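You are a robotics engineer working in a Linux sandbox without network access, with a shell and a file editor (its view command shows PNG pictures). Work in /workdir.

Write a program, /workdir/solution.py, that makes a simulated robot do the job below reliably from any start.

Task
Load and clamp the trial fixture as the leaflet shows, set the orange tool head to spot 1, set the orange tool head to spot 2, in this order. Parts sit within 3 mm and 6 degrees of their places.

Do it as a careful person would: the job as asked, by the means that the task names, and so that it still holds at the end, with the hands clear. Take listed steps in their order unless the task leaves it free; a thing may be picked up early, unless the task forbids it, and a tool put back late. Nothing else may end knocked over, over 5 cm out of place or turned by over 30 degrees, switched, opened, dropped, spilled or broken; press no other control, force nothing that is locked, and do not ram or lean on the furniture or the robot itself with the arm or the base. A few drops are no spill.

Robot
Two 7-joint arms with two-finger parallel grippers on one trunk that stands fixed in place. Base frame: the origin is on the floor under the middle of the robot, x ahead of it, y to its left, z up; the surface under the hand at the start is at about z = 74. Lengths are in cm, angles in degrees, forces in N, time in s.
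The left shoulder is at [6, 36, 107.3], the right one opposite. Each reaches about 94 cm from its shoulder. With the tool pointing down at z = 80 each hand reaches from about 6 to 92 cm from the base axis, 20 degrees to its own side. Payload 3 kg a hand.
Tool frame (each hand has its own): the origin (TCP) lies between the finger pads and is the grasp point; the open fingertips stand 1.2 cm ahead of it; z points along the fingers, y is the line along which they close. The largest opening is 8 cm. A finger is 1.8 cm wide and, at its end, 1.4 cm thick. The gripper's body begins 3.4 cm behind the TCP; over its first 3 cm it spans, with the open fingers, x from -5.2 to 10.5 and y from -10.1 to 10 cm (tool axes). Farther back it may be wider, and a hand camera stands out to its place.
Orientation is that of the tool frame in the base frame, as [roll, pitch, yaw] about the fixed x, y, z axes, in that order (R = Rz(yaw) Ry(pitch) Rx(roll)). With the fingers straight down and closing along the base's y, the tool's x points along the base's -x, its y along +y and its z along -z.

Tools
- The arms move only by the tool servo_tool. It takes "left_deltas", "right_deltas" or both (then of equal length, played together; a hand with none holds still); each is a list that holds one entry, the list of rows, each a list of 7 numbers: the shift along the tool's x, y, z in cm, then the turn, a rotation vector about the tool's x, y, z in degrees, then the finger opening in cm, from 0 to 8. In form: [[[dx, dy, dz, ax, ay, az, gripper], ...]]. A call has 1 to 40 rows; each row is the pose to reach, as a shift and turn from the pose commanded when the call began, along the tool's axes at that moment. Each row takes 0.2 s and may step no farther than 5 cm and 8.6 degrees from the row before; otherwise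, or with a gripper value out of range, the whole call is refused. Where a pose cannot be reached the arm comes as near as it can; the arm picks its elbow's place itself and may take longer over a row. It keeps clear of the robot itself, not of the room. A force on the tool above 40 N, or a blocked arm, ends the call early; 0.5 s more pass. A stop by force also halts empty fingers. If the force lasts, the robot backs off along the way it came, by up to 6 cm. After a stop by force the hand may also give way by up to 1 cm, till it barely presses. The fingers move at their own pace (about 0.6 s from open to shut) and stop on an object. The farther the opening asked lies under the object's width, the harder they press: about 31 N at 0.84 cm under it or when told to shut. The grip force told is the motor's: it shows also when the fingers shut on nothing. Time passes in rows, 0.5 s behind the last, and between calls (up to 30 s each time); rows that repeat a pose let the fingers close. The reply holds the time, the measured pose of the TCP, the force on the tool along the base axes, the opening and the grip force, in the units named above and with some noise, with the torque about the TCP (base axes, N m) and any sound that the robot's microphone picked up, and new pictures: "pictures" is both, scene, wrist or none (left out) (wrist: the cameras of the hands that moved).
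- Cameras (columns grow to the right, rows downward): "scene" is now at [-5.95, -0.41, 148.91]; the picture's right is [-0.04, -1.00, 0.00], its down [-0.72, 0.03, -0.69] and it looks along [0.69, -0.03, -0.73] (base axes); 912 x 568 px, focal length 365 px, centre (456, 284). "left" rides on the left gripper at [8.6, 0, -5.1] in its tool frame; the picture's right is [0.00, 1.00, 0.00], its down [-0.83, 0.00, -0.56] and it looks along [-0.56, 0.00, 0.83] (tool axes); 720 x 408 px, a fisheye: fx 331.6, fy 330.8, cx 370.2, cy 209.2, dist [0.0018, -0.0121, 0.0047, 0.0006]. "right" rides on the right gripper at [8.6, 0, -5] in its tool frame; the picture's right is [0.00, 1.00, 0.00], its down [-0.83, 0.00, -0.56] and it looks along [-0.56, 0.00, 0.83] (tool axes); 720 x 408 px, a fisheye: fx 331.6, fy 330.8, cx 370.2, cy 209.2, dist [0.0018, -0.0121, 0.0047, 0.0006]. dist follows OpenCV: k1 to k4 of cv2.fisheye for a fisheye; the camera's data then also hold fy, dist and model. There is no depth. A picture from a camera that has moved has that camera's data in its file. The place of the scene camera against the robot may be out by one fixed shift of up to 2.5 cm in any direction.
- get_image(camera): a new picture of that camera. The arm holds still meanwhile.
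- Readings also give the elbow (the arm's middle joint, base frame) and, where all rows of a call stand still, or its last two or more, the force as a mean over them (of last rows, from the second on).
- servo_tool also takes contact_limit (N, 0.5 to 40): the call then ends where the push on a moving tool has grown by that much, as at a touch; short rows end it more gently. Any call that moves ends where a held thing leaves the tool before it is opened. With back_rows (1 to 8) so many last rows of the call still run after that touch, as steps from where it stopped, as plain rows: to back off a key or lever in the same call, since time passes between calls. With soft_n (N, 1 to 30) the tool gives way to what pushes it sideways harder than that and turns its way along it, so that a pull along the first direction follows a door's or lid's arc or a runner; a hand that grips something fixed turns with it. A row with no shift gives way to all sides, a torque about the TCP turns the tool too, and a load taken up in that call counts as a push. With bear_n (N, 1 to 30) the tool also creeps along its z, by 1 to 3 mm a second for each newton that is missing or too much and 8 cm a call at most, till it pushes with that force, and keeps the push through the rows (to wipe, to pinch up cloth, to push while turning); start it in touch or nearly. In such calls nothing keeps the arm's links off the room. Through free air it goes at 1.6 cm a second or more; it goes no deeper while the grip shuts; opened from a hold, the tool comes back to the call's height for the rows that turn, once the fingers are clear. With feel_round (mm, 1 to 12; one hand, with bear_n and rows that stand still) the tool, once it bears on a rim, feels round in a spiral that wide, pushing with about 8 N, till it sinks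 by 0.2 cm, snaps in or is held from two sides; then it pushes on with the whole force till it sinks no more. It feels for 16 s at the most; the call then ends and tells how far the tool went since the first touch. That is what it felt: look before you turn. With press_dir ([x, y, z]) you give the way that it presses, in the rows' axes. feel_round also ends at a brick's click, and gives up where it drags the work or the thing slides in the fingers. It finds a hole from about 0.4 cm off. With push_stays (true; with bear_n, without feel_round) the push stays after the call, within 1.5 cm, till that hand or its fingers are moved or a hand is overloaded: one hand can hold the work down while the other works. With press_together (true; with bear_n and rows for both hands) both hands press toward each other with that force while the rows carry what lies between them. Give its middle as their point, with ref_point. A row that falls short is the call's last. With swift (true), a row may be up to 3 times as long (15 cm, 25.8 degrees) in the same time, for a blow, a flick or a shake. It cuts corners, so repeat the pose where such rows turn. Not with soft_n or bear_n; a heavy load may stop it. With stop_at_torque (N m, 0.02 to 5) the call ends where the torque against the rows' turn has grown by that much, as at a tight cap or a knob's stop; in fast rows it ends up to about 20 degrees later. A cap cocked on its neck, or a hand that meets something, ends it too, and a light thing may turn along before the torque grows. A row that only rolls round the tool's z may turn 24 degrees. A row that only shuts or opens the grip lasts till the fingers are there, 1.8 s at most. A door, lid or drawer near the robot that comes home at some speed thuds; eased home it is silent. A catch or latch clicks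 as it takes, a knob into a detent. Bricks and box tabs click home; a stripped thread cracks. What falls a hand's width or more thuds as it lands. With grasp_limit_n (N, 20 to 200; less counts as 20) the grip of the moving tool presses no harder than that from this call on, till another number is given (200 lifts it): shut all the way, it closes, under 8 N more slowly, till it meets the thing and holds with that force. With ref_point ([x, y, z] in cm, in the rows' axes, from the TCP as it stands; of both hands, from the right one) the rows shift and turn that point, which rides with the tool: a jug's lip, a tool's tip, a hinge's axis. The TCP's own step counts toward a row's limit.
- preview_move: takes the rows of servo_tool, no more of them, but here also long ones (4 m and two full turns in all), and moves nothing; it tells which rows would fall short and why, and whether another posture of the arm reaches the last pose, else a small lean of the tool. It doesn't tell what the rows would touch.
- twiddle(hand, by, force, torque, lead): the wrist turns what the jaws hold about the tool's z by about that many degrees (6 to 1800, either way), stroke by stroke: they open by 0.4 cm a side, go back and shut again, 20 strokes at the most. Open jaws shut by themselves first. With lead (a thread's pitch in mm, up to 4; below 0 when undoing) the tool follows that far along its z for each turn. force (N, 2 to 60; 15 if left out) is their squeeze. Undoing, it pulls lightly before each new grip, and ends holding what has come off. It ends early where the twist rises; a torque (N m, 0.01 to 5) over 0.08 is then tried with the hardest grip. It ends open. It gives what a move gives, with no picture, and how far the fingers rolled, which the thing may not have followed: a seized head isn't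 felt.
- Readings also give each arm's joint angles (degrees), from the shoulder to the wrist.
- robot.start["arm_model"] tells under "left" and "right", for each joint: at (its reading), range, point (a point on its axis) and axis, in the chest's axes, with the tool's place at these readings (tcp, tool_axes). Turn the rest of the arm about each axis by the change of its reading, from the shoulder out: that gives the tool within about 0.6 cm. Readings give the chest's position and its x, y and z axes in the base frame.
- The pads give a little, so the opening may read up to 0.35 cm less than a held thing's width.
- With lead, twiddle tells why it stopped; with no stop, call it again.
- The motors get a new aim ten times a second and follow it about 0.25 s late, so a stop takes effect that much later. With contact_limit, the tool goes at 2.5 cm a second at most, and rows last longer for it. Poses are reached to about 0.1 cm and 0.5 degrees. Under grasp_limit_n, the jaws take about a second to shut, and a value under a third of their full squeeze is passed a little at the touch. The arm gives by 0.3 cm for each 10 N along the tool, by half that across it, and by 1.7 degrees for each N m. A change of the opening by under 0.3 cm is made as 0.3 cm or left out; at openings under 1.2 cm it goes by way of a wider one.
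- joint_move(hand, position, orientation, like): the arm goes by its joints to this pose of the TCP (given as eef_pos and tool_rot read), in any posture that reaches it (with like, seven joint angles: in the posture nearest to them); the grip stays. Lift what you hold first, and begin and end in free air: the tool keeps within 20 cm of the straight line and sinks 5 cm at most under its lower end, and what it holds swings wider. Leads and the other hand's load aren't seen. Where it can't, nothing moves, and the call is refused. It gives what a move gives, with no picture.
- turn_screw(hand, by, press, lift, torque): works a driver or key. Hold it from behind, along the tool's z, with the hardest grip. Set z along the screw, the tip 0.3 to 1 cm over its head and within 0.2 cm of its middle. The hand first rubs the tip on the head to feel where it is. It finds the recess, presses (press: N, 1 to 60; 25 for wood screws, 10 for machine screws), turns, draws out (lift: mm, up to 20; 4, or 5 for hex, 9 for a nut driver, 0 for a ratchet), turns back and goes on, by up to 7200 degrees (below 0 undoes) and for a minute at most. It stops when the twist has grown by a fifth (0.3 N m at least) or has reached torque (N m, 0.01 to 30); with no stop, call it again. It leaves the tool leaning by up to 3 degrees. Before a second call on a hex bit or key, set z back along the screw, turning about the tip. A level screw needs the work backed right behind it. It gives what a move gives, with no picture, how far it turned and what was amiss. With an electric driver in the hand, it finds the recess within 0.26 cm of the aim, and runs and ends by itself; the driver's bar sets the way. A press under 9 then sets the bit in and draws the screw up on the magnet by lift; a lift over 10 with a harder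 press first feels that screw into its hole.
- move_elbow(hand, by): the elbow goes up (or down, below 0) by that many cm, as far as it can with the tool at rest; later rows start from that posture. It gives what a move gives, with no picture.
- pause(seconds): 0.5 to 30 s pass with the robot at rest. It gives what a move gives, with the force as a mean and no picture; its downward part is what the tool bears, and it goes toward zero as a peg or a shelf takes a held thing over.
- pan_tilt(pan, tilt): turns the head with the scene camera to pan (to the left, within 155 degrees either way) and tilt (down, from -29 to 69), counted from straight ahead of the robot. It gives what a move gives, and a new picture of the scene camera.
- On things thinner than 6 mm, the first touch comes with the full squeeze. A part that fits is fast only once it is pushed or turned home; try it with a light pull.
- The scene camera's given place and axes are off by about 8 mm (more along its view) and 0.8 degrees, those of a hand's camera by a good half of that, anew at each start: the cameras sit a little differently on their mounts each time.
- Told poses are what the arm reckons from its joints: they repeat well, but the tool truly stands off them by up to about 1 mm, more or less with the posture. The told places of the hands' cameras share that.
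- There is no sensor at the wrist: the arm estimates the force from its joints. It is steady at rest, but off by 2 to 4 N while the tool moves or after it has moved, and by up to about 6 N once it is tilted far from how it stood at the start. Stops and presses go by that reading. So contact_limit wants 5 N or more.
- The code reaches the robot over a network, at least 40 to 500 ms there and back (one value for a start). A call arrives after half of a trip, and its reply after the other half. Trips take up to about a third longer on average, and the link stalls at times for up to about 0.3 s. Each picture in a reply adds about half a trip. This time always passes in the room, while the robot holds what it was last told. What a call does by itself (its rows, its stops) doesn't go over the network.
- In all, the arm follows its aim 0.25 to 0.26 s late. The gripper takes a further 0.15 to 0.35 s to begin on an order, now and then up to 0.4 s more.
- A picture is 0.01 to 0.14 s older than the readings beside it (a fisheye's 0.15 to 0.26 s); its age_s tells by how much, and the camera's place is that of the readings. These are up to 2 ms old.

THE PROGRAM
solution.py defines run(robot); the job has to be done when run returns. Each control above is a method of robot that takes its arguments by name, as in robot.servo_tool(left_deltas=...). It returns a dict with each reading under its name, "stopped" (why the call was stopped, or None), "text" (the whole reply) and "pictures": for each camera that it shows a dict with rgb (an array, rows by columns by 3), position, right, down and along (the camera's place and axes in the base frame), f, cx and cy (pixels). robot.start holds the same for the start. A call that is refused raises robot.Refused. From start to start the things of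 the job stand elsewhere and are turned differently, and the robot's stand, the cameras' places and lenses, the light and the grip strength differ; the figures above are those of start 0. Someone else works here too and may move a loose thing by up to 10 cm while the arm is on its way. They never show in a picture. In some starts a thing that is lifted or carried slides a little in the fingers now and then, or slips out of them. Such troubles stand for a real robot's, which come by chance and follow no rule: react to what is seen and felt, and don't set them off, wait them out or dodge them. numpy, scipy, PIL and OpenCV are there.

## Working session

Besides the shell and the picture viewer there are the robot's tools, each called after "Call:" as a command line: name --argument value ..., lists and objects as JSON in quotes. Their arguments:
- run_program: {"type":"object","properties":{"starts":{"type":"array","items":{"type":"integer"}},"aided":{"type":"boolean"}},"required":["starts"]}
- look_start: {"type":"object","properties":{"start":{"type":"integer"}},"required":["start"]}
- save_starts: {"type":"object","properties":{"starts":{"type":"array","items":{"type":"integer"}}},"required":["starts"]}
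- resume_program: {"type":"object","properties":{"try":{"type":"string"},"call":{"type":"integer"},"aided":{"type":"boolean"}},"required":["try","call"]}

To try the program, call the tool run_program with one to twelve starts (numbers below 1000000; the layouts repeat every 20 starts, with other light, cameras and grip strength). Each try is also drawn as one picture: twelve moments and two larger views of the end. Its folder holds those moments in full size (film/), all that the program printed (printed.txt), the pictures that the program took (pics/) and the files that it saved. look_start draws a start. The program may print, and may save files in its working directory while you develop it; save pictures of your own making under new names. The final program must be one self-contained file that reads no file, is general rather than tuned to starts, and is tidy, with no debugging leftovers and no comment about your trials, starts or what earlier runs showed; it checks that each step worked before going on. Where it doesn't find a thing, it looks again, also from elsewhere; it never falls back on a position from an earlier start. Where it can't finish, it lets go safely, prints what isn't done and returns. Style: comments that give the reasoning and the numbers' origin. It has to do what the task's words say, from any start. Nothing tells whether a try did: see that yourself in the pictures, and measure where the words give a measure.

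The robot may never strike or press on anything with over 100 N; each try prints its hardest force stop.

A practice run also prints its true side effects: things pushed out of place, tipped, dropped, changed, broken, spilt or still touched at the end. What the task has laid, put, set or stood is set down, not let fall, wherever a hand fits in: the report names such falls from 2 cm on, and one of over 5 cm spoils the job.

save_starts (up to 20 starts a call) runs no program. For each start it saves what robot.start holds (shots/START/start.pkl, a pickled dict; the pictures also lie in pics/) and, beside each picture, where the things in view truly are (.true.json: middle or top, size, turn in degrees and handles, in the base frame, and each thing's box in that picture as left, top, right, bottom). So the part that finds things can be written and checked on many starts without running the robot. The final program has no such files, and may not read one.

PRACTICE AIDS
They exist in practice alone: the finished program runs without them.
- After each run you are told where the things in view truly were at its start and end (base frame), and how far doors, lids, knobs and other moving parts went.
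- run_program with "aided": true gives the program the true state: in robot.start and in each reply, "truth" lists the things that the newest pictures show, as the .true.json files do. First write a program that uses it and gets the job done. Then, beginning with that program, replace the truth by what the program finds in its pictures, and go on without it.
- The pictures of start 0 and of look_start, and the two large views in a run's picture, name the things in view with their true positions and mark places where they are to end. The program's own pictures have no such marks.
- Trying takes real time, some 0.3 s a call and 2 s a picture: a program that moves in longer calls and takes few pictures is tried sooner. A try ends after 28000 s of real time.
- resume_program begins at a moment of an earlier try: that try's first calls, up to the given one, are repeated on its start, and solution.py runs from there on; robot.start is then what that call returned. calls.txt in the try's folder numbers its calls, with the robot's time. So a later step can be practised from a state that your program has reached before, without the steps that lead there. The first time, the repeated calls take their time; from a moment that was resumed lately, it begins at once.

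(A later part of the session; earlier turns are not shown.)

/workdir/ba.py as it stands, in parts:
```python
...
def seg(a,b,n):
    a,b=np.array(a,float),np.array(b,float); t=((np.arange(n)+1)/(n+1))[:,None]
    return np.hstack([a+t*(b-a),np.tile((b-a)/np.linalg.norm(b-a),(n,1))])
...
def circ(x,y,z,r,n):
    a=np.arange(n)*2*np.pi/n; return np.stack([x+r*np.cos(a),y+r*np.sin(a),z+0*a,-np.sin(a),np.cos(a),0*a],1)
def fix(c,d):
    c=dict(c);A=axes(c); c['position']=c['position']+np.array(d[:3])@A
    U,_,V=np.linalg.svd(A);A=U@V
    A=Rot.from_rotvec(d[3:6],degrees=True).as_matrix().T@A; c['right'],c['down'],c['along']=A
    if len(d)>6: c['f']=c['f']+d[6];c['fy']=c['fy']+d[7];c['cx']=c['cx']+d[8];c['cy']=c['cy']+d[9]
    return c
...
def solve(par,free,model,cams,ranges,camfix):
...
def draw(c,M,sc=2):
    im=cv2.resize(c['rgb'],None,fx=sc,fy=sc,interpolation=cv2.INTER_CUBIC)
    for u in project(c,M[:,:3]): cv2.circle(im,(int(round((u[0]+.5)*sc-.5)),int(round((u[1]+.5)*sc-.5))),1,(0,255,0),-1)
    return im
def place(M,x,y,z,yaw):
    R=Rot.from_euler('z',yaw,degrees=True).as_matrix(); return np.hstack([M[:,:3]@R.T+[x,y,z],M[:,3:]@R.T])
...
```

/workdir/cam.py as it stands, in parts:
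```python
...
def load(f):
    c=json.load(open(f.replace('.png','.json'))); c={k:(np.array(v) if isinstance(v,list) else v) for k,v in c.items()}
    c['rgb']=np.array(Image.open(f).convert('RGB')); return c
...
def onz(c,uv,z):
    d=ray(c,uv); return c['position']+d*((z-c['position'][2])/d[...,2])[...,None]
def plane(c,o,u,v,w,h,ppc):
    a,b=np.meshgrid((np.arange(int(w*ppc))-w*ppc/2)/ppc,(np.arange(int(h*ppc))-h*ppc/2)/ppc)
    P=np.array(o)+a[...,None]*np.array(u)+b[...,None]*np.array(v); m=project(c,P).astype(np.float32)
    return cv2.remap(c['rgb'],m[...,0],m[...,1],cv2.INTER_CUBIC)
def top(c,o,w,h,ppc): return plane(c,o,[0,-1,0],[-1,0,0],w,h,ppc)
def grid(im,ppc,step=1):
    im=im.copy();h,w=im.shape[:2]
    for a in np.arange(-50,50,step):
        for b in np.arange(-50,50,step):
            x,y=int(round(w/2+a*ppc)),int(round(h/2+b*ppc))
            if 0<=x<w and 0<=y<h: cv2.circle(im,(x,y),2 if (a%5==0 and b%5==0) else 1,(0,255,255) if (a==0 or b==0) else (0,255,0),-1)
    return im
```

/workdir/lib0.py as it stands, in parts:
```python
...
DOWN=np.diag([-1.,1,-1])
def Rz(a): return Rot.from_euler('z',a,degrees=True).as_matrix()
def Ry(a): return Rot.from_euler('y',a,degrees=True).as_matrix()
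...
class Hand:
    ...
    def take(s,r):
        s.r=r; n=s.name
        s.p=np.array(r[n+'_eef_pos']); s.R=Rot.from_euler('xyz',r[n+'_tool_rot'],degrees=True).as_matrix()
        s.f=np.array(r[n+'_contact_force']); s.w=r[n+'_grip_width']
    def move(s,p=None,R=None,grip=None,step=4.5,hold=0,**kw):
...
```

View /workdir/pics/a.png

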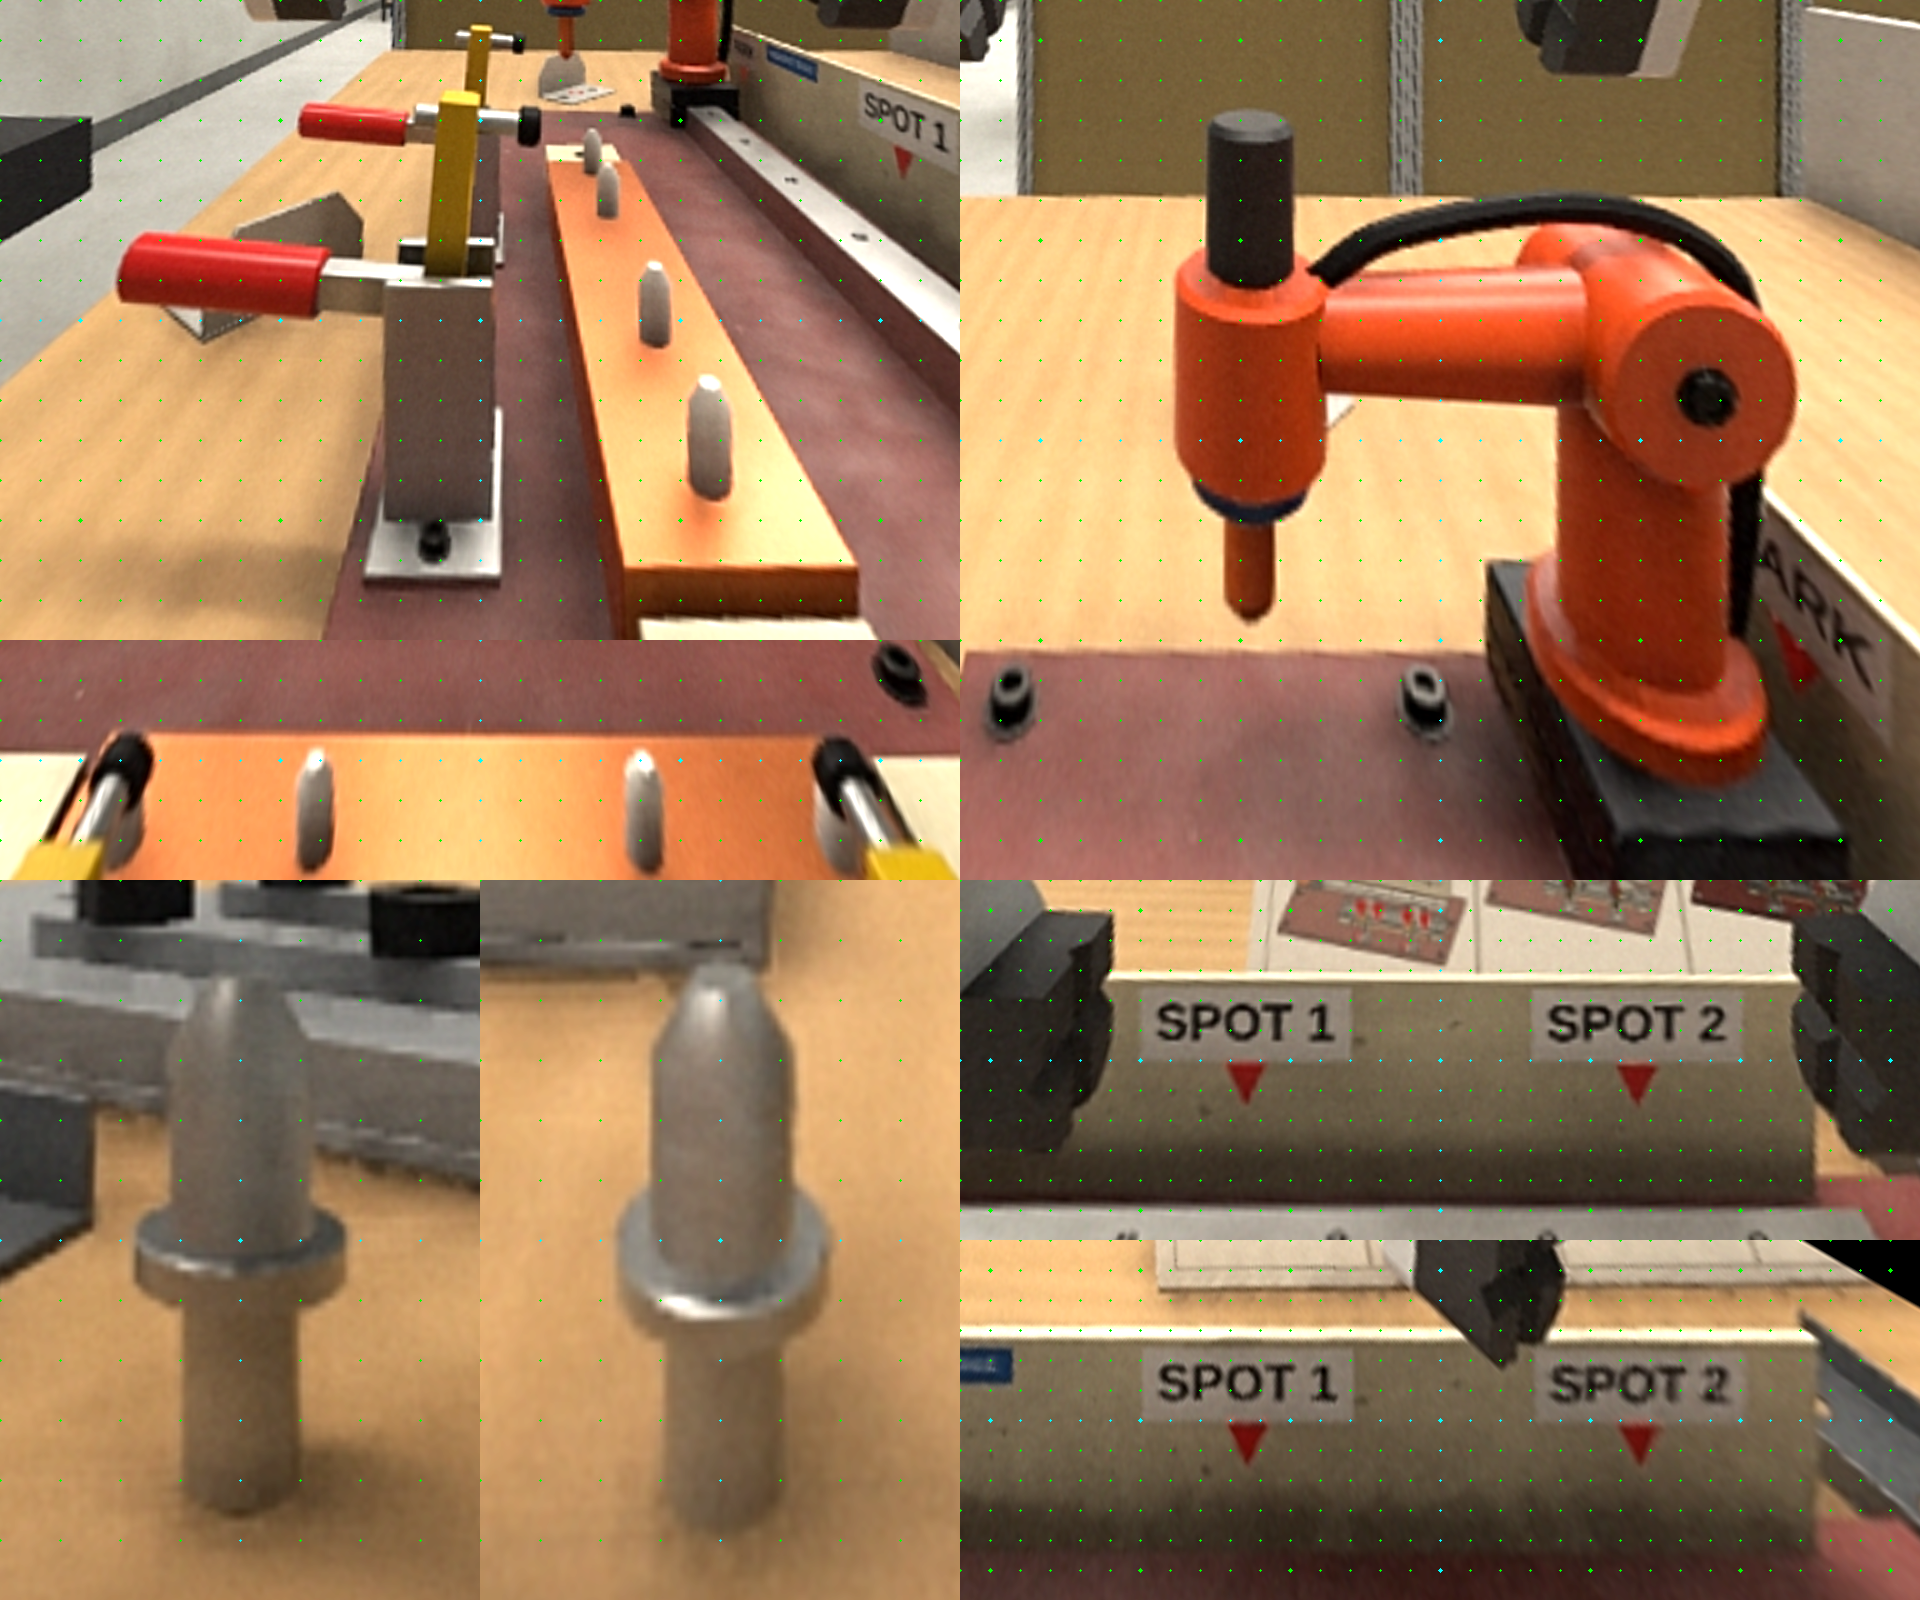

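```bash
cd /workdir; cat > m2.py <<'E'
from ba import *
P='runs/005_start13/pics/'
d=[.3,-.11,-.17,.32,.33,.13]
L=lambda n:fix(load(P+n+'_left.png'),d)
idf=lambda p,k,c:c
show=lambda par:print({k:round(float(v),3) for k,v in par.items()})
def cm(p,k):
    M=[circ(s*p[n],0,.2,p['r'+n],12) for s in(-1,1) for n in 'abc']+[seg([-13,s*p['w'],p['h']],[13,s*p['w'],p['h']],30) for s in(-1,1)]+[seg([s*p['l'],-2.5,.15],[s*p['l'],2.5,.15],8) for s in(-1,1)]
    return place(np.vstack(M),p['X'],p['Y'],74,p['yaw'])
par=dict(X=64.2,Y=-4.4,yaw=12,a=4.1,b=8.9,c=12.8,ra=.65,rb=.65,rc=.65,w=2.8,h=1.7,l=14.5)
solve(par,[k for k in par if k!='h'],cm,[L('021')],[4,3,2,2],idf);show(par)
Q='runs/004_start35/pics/'
def br(p,k):
    M=[circ(s*2.4,0,.25,p['r'],16) for s in(-1,1)]+[circ(0,p['ry'],.25,p['r1'],16),circ(0,p['ry'],.25,p['r2'],16)]
    M+=[seg([s*p['l'],p['f'],.25],[s*p['l'],p['b'],.25],8) for s in(-1,1)]+[seg([-3.8,p['f'],.25],[3.8,p['f'],.25],14)]
    M+=[seg([-p['t'],p['b'],p['h']],[p['t'],p['b'],p['h']],10)]
    if k==0: M+=[seg([s*p['t'],p['b'],p['h']],[s*p['l'],p['b'],p['hs']],5) for s in(-1,1)]+[seg([-3.5,p['bi'],.25],[3.5,p['bi'],.25],10)]
    return place(np.vstack(M),p['X']+k*p['dx'],p['Y']+k*p['dy'],p['Z']+k*p['dz'],p['yaw'])
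cs=[load(Q+'015_left.png'),load(Q+'017_left.png')]
o=onz(cs[0],(719.5-597/1.4,407.5-416/1.4),74.25);o2=onz(cs[1],(719.5-(1583-1007)/1.4,407.5-406/1.4),74.25)
par=dict(X=o[0],Y=o[1],Z=74,dx=o2[0]-o[0],dy=o2[1]-o[1],dz=0,yaw=-48,r=.55,ry=0,r1=.45,r2=.72,l=3.8,f=-2.3,b=2.0,bi=1.75,t=2.4,h=4,hs=2.6)
solve(par,['X','Y','Z','yaw','dx','dy','dz'],br,cs,[4,3],idf);solve(par,list(par),br,cs,[4,3,2,2,2],idf);show(par)
g=lambda im:np.clip(im*1.4,0,255).astype(np.uint8)
a=np.hstack([draw(cs[0],br(par,0),4)[120:920,700:1660],draw(cs[1],br(par,1),4)[120:920,700:1660]])
b=grid(g(top(load(Q+'038_right.png'),[46.4,-24.9,75.9],16,24,40)),40)
c=grid(g(plane(load(Q+'025_left.png'),[35,-4.1,114],[-1,0,0],[0,0,-1],32,12,40)),40)
e=grid(g(plane(load(Q+'027_left.png'),[35,-6,114],[-1,0,0],[0,0,-1],32,12,40)),40)
print(load(Q+'027_left.png')['position'],load(Q+'038_right.png')['position'])
Image.fromarray(np.vstack([a,np.hstack([b,np.vstack([c,e])])])).save('pics/a.png')
E
python3 m2.py
```

```text
4 [0.24]
3 [0.27]
2 [0.29]
2 [0.29]
{'X': 64.047, 'Y': -4.005, 'yaw': 12.295, 'a': 4.045, 'b': 8.841, 'c': 12.697, 'ra': 0.598, 'rb': 0.552, 'rc': 0.548, 'w': 2.654, 'h': 1.7, 'l': 14.456}
4 [0.29, 0.55]
3 [0.43, 0.59]
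4 [0.15, 0.16]
3 [0.12, 0.14]
2 [0.11, 0.13]
2 [0.12, 0.13]
2 [0.11, 0.13]
{'X': 33.243, 'Y': 33.083, 'Z': 74.086, 'dx': 0.033, 'dy': -0.32, 'dz': -0.15, 'yaw': -47.915, 'r': 0.543, 'ry': 0.3, 'r1': 0.446, 'r2': 0.716, 'l': 3.793, 'f': -2.076, 'b': 2.175, 'bi': 1.957, 't': 2.412, 'h': 4.03, 'hs': 2.269}
[ 35.03  29.56 105.4 ] [ 46.13 -26.24  98.35]
```

View /workdir/pics/a.png

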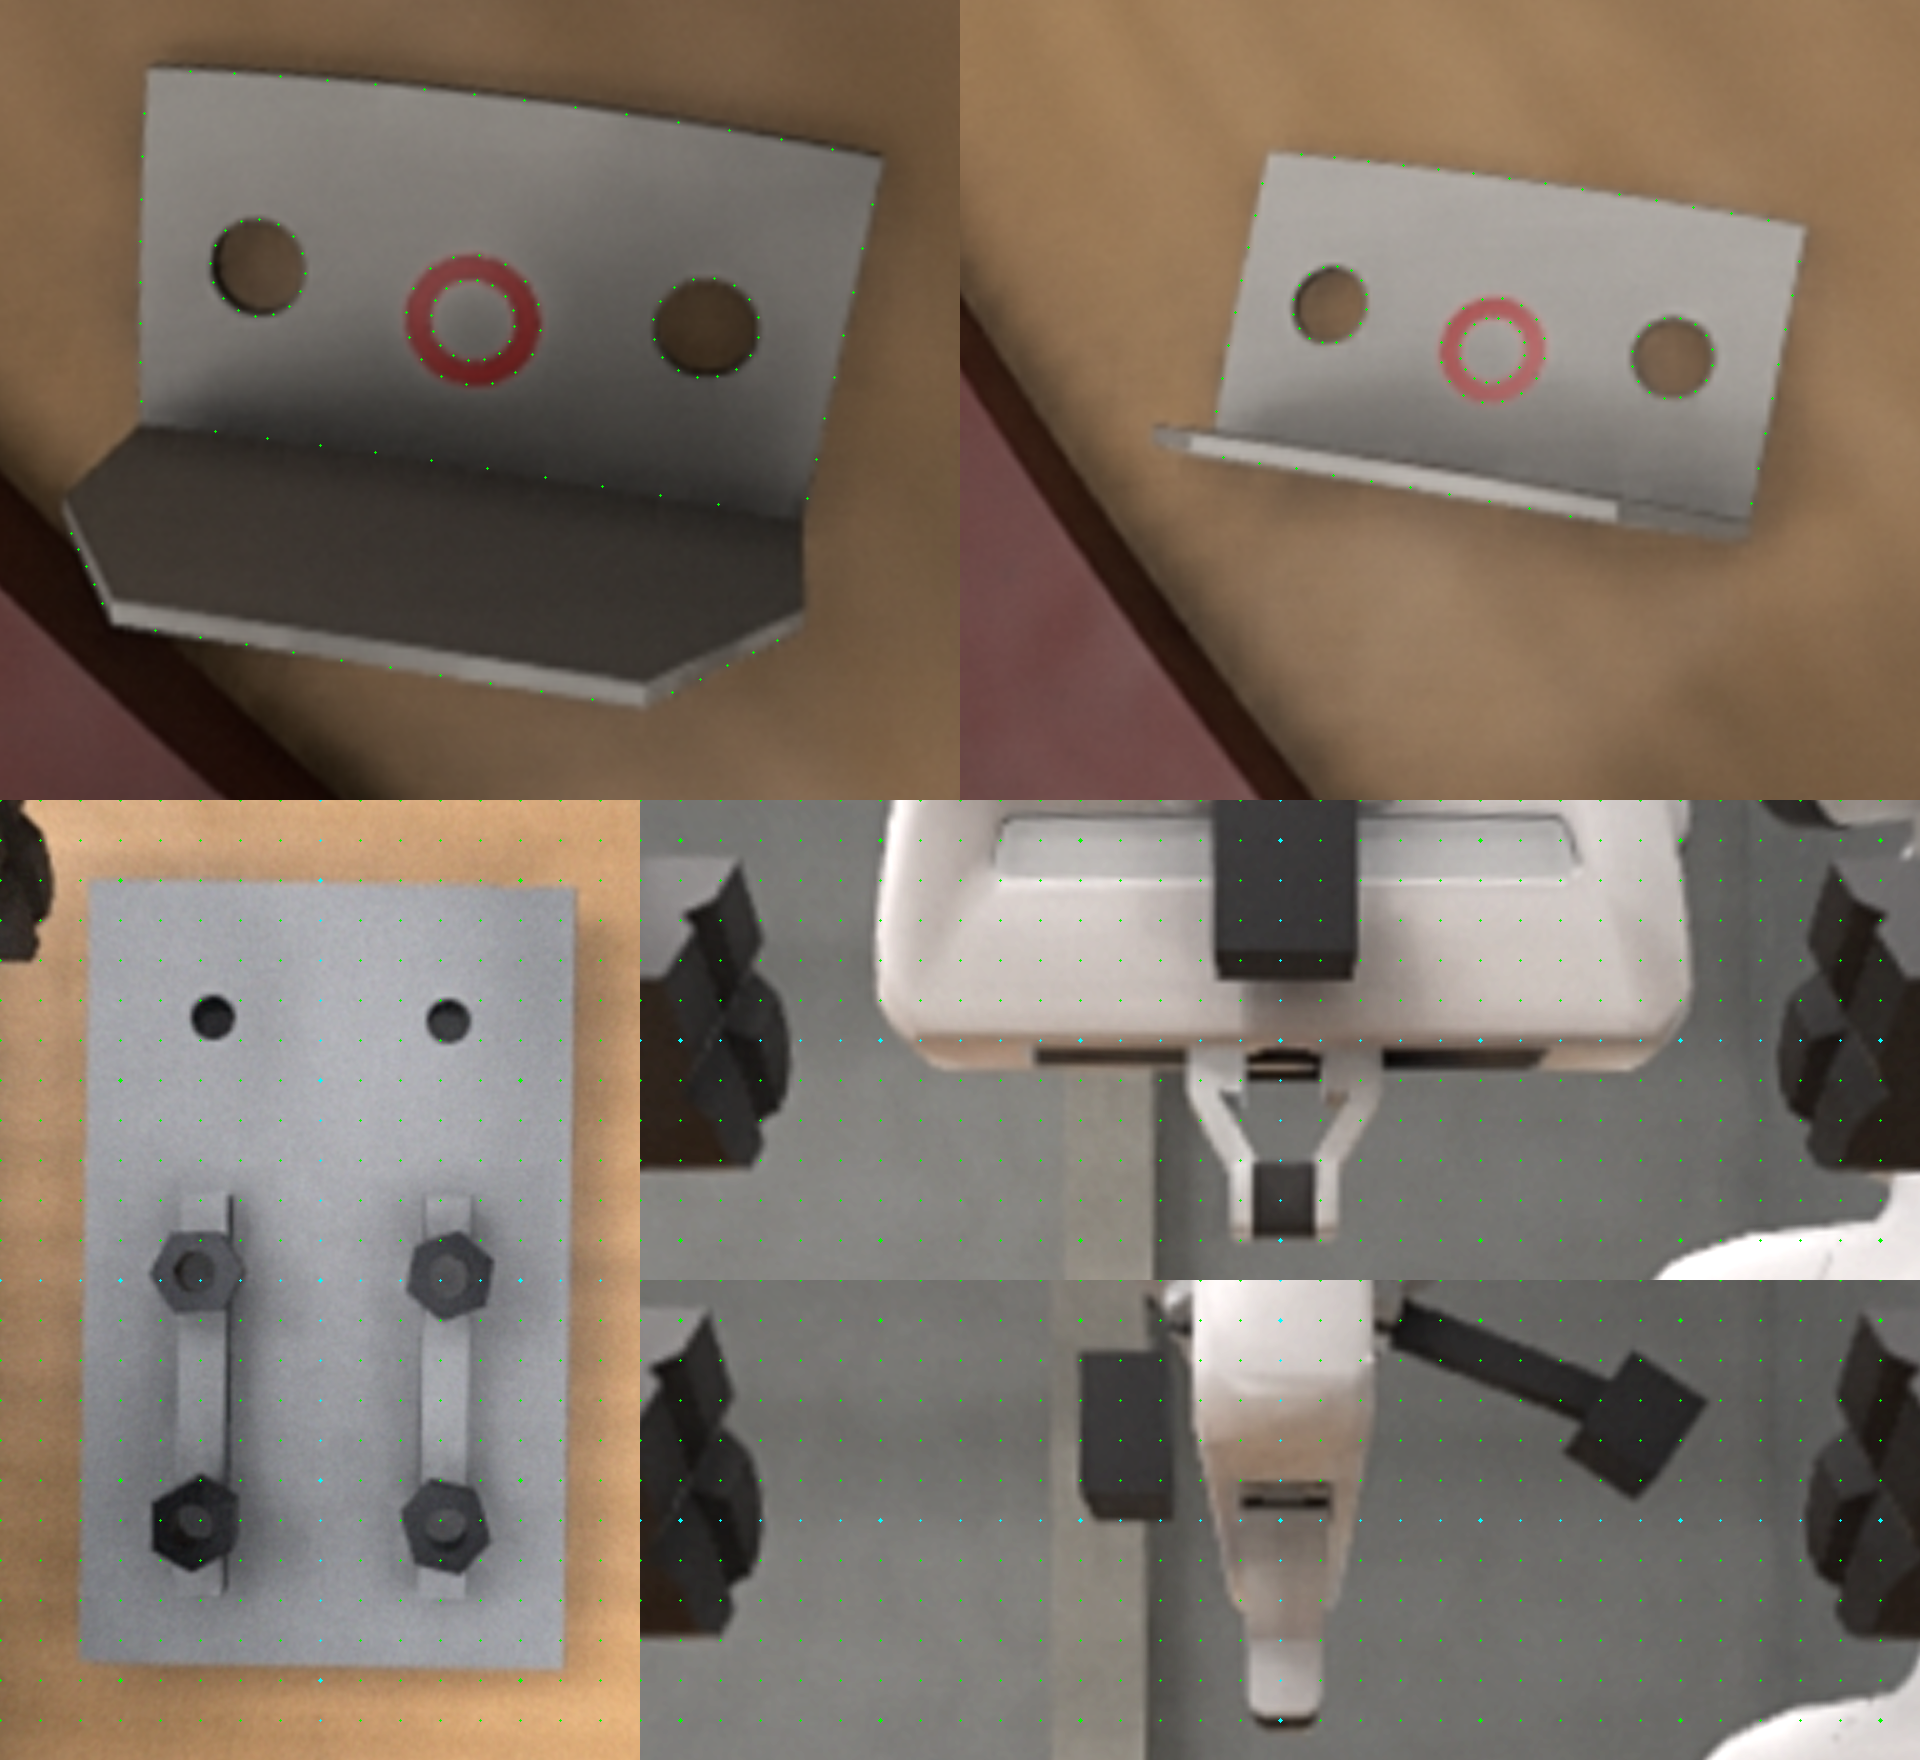

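```bash
cd /workdir; cat lib0.py > solution.py; cat >> solution.py <<'E'
def extra(r):
    print('   >>',[l for l in r['text'].split('\n') if not l.startswith(('left_','right_','chest','head','time'))])
def run(robot):
    L=Hand(robot,'left');H=Hand(robot,'right')
    T=robot.start['truth']; g=lambda n,T=T:[t for t in T if n in t['name']]
    F=np.array(g('left toggle')[0]['pivot'])+[5.9,-6.5,-80.6]
    def near(r,n,p): return min(g(n,r['truth']),key=lambda t:np.linalg.norm(np.array(t['centre'][:2])-p[:2]))
    def seat(h,p,R,n):
        r=h.move(p+[0,0,-.3],R,step=.25,contact_limit=6); extra(r)
        if h.p[2]>p[2]+.3:
            r=robot.servo_tool(**{h.name+'_deltas':[[[0,0,0,0,0,0,h.grip]]*3]},bear_n=10,feel_round=4,press_dir=list(map(float,h.R.T@[0,0,-1]))); h.take(r); extra(r); h.cp,h.cR=h.p,h.R
            print('felt',h.p,h.p-p,h.f)
        r=robot.get_image(camera=h.name); print('TRUE',near(r,n,p))
    L.move([45,45,108])
    for t,y in zip(g('pin'),(12.8,-12.8)):
        c=np.array(t['centre']); R=Rz(90)@DOWN
        r=H.move([c[0],c[1],92],R,grip=4,hold=1,pictures='wrist'); c=np.array(near(r,'pin',c)['centre'])
        r=H.move([c[0],c[1],81],R,hold=1,pictures='wrist'); c=np.array(near(r,'pin',c)['centre'])
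        H.move([c[0],c[1],77.3],step=1.5,hold=1,pictures='wrist')
        extra(H.move(grip=0,hold=3,pictures='wrist'))
        r=H.move([c[0],c[1],92],pictures='wrist');extra(r)
        H.move(F+[0,y,92]); r=H.move(F+[0,y,81.6],hold=1,pictures='wrist'); print('TRUE',near(r,'pin',H.p))
        seat(H,F+[0,y,79.3],R,'pin')
        H.move(grip=3,hold=2); r=H.move(F+[0,y,92],pictures='wrist');print('TRUE',near(r,'pin',H.p))
    t=g('cross')[0]; c=np.array(t['centre']); R=Rz(t['yaw'])@DOWN
    r=H.move([c[0],c[1],92],R,grip=8,hold=1,pictures='wrist'); t=near(r,'cross',c); c=np.array(t['centre']); R=Rz(t['yaw'])@DOWN
    H.move([c[0],c[1],80],R,hold=1,pictures='wrist');H.move([c[0],c[1],75.4],step=1.5)
    extra(H.move(grip=0,hold=3,pictures='wrist')); extra(H.move([c[0],c[1],89.5],pictures='wrist')); R=Rz(90)@DOWN
    H.move(F+[1,0,89.5],R,step=3);H.move(F+[1,0,82.6]); r=H.move(F+[0,0,82.4],hold=1,pictures='wrist');print('TRUE',near(r,'cross',H.p))
    seat(H,F+[0,0,79.3],R,'cross')
    H.move(grip=7,hold=2); r=H.move(F+[0,0,92],pictures='wrist');print('TRUE',near(r,'cross',H.p))
    H.move([55,-35,100],DOWN)
    t=g('brack')[1]; c=np.array(t['centre']); a=t['yaw']-360+180
    r=L.move([c[0],c[1],100],Rz(a)@DOWN,grip=3,hold=1,pictures='wrist'); t=near(r,'brack',c);c=np.array(t['centre']);a=t['yaw']-180
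    p=c+Rz(t['yaw'])@[0,2.05,1.5]
    L.move(p+[0,0,5],Rz(a)@DOWN,hold=1,pictures='wrist');L.move(p,step=1.5);extra(L.move(grip=0,hold=3,pictures='wrist'))
    L.move(p+[0,0,3]);L.move([47,40,80.5],Rz(90-20)@DOWN); L.move([47,40,77.4],step=.5,contact_limit=6);L.move(grip=3,hold=2);r=L.move([47,40,98],pictures='wrist')
    for c,y in (([47,40],6.5),):
        t=near(r,'brack',np.array(c));c=np.array(t['centre']);a=t['yaw']; print(t)
        R=Rz(a)@Ry(35)@DOWN; p=c+Rz(a)@[1.2,2.05,1.5]
        L.move([47,40,98],Rz(-20)@DOWN)
        L.move(p+[0,0,15],R,hold=1,pictures='wrist');L.move(p+[0,0,4],R,hold=1,pictures='wrist');L.move(p,step=1.5);extra(L.move(grip=0,hold=3,pictures='wrist'))
        extra(L.move(p+[0,0,14],pictures='wrist')); R=Rz(-90)@Ry(35)@DOWN
        L.move(F+[-12,y,91.5],R);L.move(F+[2.1,y-1.2,91.5],R);r=L.move(F+[2.1,y-1.2,84.3],R,hold=1,pictures='wrist');print('TRUE',near(r,'brack',L.p))
        seat(L,F+[2.1,y-1.2,81.6],R,'brack')
        L.move(grip=1.6,hold=2); r=L.move(F+[2.1,y-1.2,98],pictures='wrist');print('TRUE',near(r,'brack',L.p))
    L.move([45,45,108],DOWN)
    for t,y in zip(g('nut'),(8.9,4.1)):
        c=np.array(t['centre']); R=Rz((t['yaw']+90+30)%60-30)@DOWN
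        r=H.move([c[0],c[1],90],R,grip=4,hold=1,pictures='wrist'); t=near(r,'nut',c);c=np.array(t['centre']);R=Rz((t['yaw']+90+30)%60-30)@DOWN
        r=H.move([c[0],c[1],81],R,hold=1,pictures='wrist')
        H.move([c[0],c[1],77.9],step=1.5,hold=1,pictures='wrist')
        extra(H.move(grip=0,hold=3,pictures='wrist'))
        r=H.move([c[0],c[1],90],pictures='wrist');extra(r); R=DOWN
        H.move(F+[0,y,90],R); r=H.move(F+[0,y,82],hold=1,pictures='wrist',step=1.5); print('TRUE',near(r,'nut',H.p))
        seat(H,F+[0,y,79.65],R,'nut')
        H.move(grip=2.6,hold=2); r=H.move(F+[0,y,92],pictures='wrist');print('TRUE',near(r,'nut',H.p))
    H.move([55,-35,100],DOWN)
    piv=F+[-5.9,6.5,80.6]
    pose=lambda a:(piv+Ry(-a)@[0,0,6.8],Ry(25-a*.65)@DOWN)
    p,R=pose(85); L.move(p+[0,0,15],R,grip=4);L.move(p-5*R[:,2],R,pictures='wrist'); L.move(p,R,step=1.5); L.move(grip=0,hold=3,pictures='wrist')
    for a in (75,60,45,30,20,12,6,0,-3):
        r=L.move(*pose(a),step=.5); extra(r); print(r['left_ft_torque'])
    L.move(grip=4,hold=2,pictures='wrist');r=L.move(L.p+[0,0,12],pictures='wrist'); print(g('toggle',r['truth']))
    L.move(F+[.3,25.5,99],DOWN,grip=5,pictures='wrist');L.move(F+[.3,25.5,91.5],step=1.5);L.move(grip=0,hold=3,pictures='wrist')
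    for y in (24,20,10,6.5,3,-3,-6.5):
        r=L.move(F+[.3,y,91.5],step=1,hold=2); extra(r)
    L.move(grip=5,hold=2);L.move(L.p+[0,0,10],pictures='wrist'); L.move([45,45,108],DOWN)
E
```

```text
(no output)
```

Call:
run_program --starts '[0]' --aided true

```text
start 0: the program ran to its end; ended at 214 s after 111 calls; force stops 0; side effects: none; picture: runs/006_start0/film.png
truly, at the start (base frame, cm): locating pin middle [55.5, -11.3, 76.1], turned 45.0 degrees; seat bracket middle [70.3, 47.2, 76.0], turned 104.0 degrees; locating pin middle [44.0, -9.3, 76.1], turned -70.0 degrees; seat bracket middle [47.1, 29.3, 76.0], turned 127.0 degrees; short cross member middle [59.1, -18.7, 74.8], turned 3.0 degrees; black weld nut middle [56.2, -31.3, 77.1], turned -75.0 degrees; black weld nut middle [57.7, -37.1, 77.1], turned -58.0 degrees; black weld nut middle [61.9, -29.7, 77.1], turned -41.0 degrees; black weld nut middle [63.5, -35.5, 77.1], turned -24.0 degrees; orange tool head middle [69.5, 32.5, 84.5], slid to 0.0 (shut 0.0, open 34.5); left toggle clamp middle [53.5, 13.5, 81.8], turned to 85.0 degrees (shut 0.0, open 85.0); right toggle clamp middle [53.5, 0.5, 81.8], turned to 85.0 degrees (shut 0.0, open 85.0); grey parts board middle [62.7, -32.6, 75.3], turned -75.0 degrees
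truly, at the end (base frame, cm): locating pin middle [62.0, 19.8, 77.9], turned 45.0 degrees; seat bracket middle [70.3, 47.2, 76.0], turned 104.0 degrees; locating pin middle [62.0, -5.8, 77.9], turned -79.0 degrees; seat bracket middle [62.1, 13.5, 80.2], turned -90.0 degrees; short cross member middle [62.1, 7.0, 78.8], turned 90.0 degrees; black weld nut middle [62.0, 15.9, 79.0], turned -90.0 degrees; black weld nut middle [62.1, 11.1, 79.0], turned -30.0 degrees; black weld nut middle [61.9, -29.7, 77.1], turned -41.0 degrees; black weld nut middle [63.5, -35.5, 77.1], turned -24.0 degrees; orange tool head middle [69.5, 0.5, 84.5], slid to 31.98 (shut 0.0, open 34.5); grey parts board middle [62.7, -32.6, 75.3], turned -75.0 degrees; right toggle clamp middle [53.5, 0.5, 81.8], turned to 85.0 degrees (shut 0.0, open 85.0); left toggle clamp middle [57.1, 13.5, 83.3], turned to -0.0 degrees (shut 0.0, open 85.0)
truly, parts that move: orange tool head slides from 0 (shut) to 345 (open) mm: 0 at the start, 0 to 319.8 on the way, 319.8 at the end; left toggle clamp turns from 0 (shut) to 85 (open) degrees: 85 at the start, -0 to 85 on the way, -0 at the end; right toggle clamp turns from 0 (shut) to 85 (open) degrees: 85 at the start, 85 to 85 on the way, 85 at the end
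 85.0]}]
left t 188.6 cmd [62.3 32.5 99. ] at [62.19 32.68 99.23] [-179.8, 0.4, -179.8] f [-1.5  0.7  0.9] w 4.99 [-3.2, 7.5, 6.7, 121.4, -0.9, 50.7, 4.2]
left t 190.4 cmd [62.3 32.5 91.5] at [62.22 32.6  91.7 ] [180.0, 0.4, -179.7] f [ 1.1 -0.6  0.9] w 4.99 [-2.8, 14.6, 6.3, 124.3, -2.4, 40.8, 5.4]
left t 192.5 cmd [62.3 32.5 91.5] at [62.21 32.54 91.74] [-180.0, 0.5, -179.9] f [ 1.8 -3.   0.7] w 2.19 [-2.7, 14.6, 6.3, 124.4, -2.4, 40.7, 5.4]
left t 194.1 cmd [62.3 31.  91.5] at [62.26 31.19 91.72] [180.0, 0.4, -179.7] f [-0.5  1.8  1.7] w 2.19 [-1.7, 14.7, 6.7, 124.1, -2.7, 40.8, 7.1]
   >> ["left joints allow a turn about the tool's z of: [250.0, -120.0]"]
left t 196.0 cmd [62.3 27.  91.5] at [62.22 27.17 91.72] [-180.0, 0.4, -179.6] f [-2.8  1.1 -0.2] w 2.19 [1.2, 15.5, 7.9, 123.0, -3.3, 41.3, 11.6]
   >> ["left joints allow a turn about the tool's z of: [250.0, -110.0]"]
left t 199.1 cmd [62.3 17.  91.5] at [62.24 17.14 91.72] [-180.0, 0.3, -179.5] f [-3.6  3.   0.4] w 2.19 [8.5, 19.1, 10.4, 117.7, -5.1, 43.3, 22.5]
   >> ["left joints allow a turn about the tool's z of: [260.0, -100.0]"]
left t 201.0 cmd [62.3 13.5 91.5] at [62.22 13.54 91.74] [-180.0, 0.3, -179.6] f [-2.5 -0.4 -0.5] w 2.19 [11.2, 21.0, 11.1, 114.9, -5.8, 44.4, 26.1]
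   >> ["left joints allow a turn about the tool's z of: [260.0, -100.0]", 'heard: click']
left t 202.9 cmd [62.3 10.  91.5] at [62.23 10.14 91.72] [-180.0, 0.3, -179.5] f [-7.5  2.1  0.2] w 2.19 [13.8, 23.1, 11.6, 111.6, -6.5, 45.7, 29.5]
   >> ["left joints allow a turn about the tool's z of: [270.0, -100.0]"]
left t 205.2 cmd [62.3  4.  91.5] at [62.23  4.07 91.73] [-180.0, 0.3, -179.5] f [-5.   2.5 -3.6] w 2.19 [18.4, 27.4, 12.3, 104.7, -7.8, 48.4, 35.0]
   >> ["left joints allow a turn about the tool's z of: [270.0, -90.0]"]
left t 207.0 cmd [62.3  0.5 91.5] at [62.24  0.54 91.74] [-180.0, 0.3, -179.6] f [-4.5  0.  -3. ] w 2.19 [21.2, 30.4, 12.6, 100.0, -8.4, 50.3, 37.9]
   >> ["left joints allow a turn about the tool's z of: [270.0, -90.0]", 'heard: click']
left t 209.1 cmd [62.3  0.5 91.5] at [62.24  0.52 91.74] [-180.0, 0.3, -179.6] f [ 0.2  0.5 -0.2] w 4.99 [21.2, 30.4, 12.6, 100.0, -8.4, 50.3, 37.9]
STOP None
left t 210.6 cmd [ 62.24   0.52 101.74] at [ 62.28   0.73 102.19] [-179.5, 0.7, -179.6] f [ 0.8 -1.5 -0.2] w 4.99 [20.3, 22.6, 13.6, 95.8, -5.9, 61.4, 36.1]
left t 213.6 cmd [ 45.  45. 108.] at [ 45.03  44.96 108.2 ] [179.9, 0.1, 179.9] f [ 1.2 -0.7 -2. ] w 4.99 [-2.9, -26.8, -9.2, 143.8, -4.7, 62.6, -9.1]
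```

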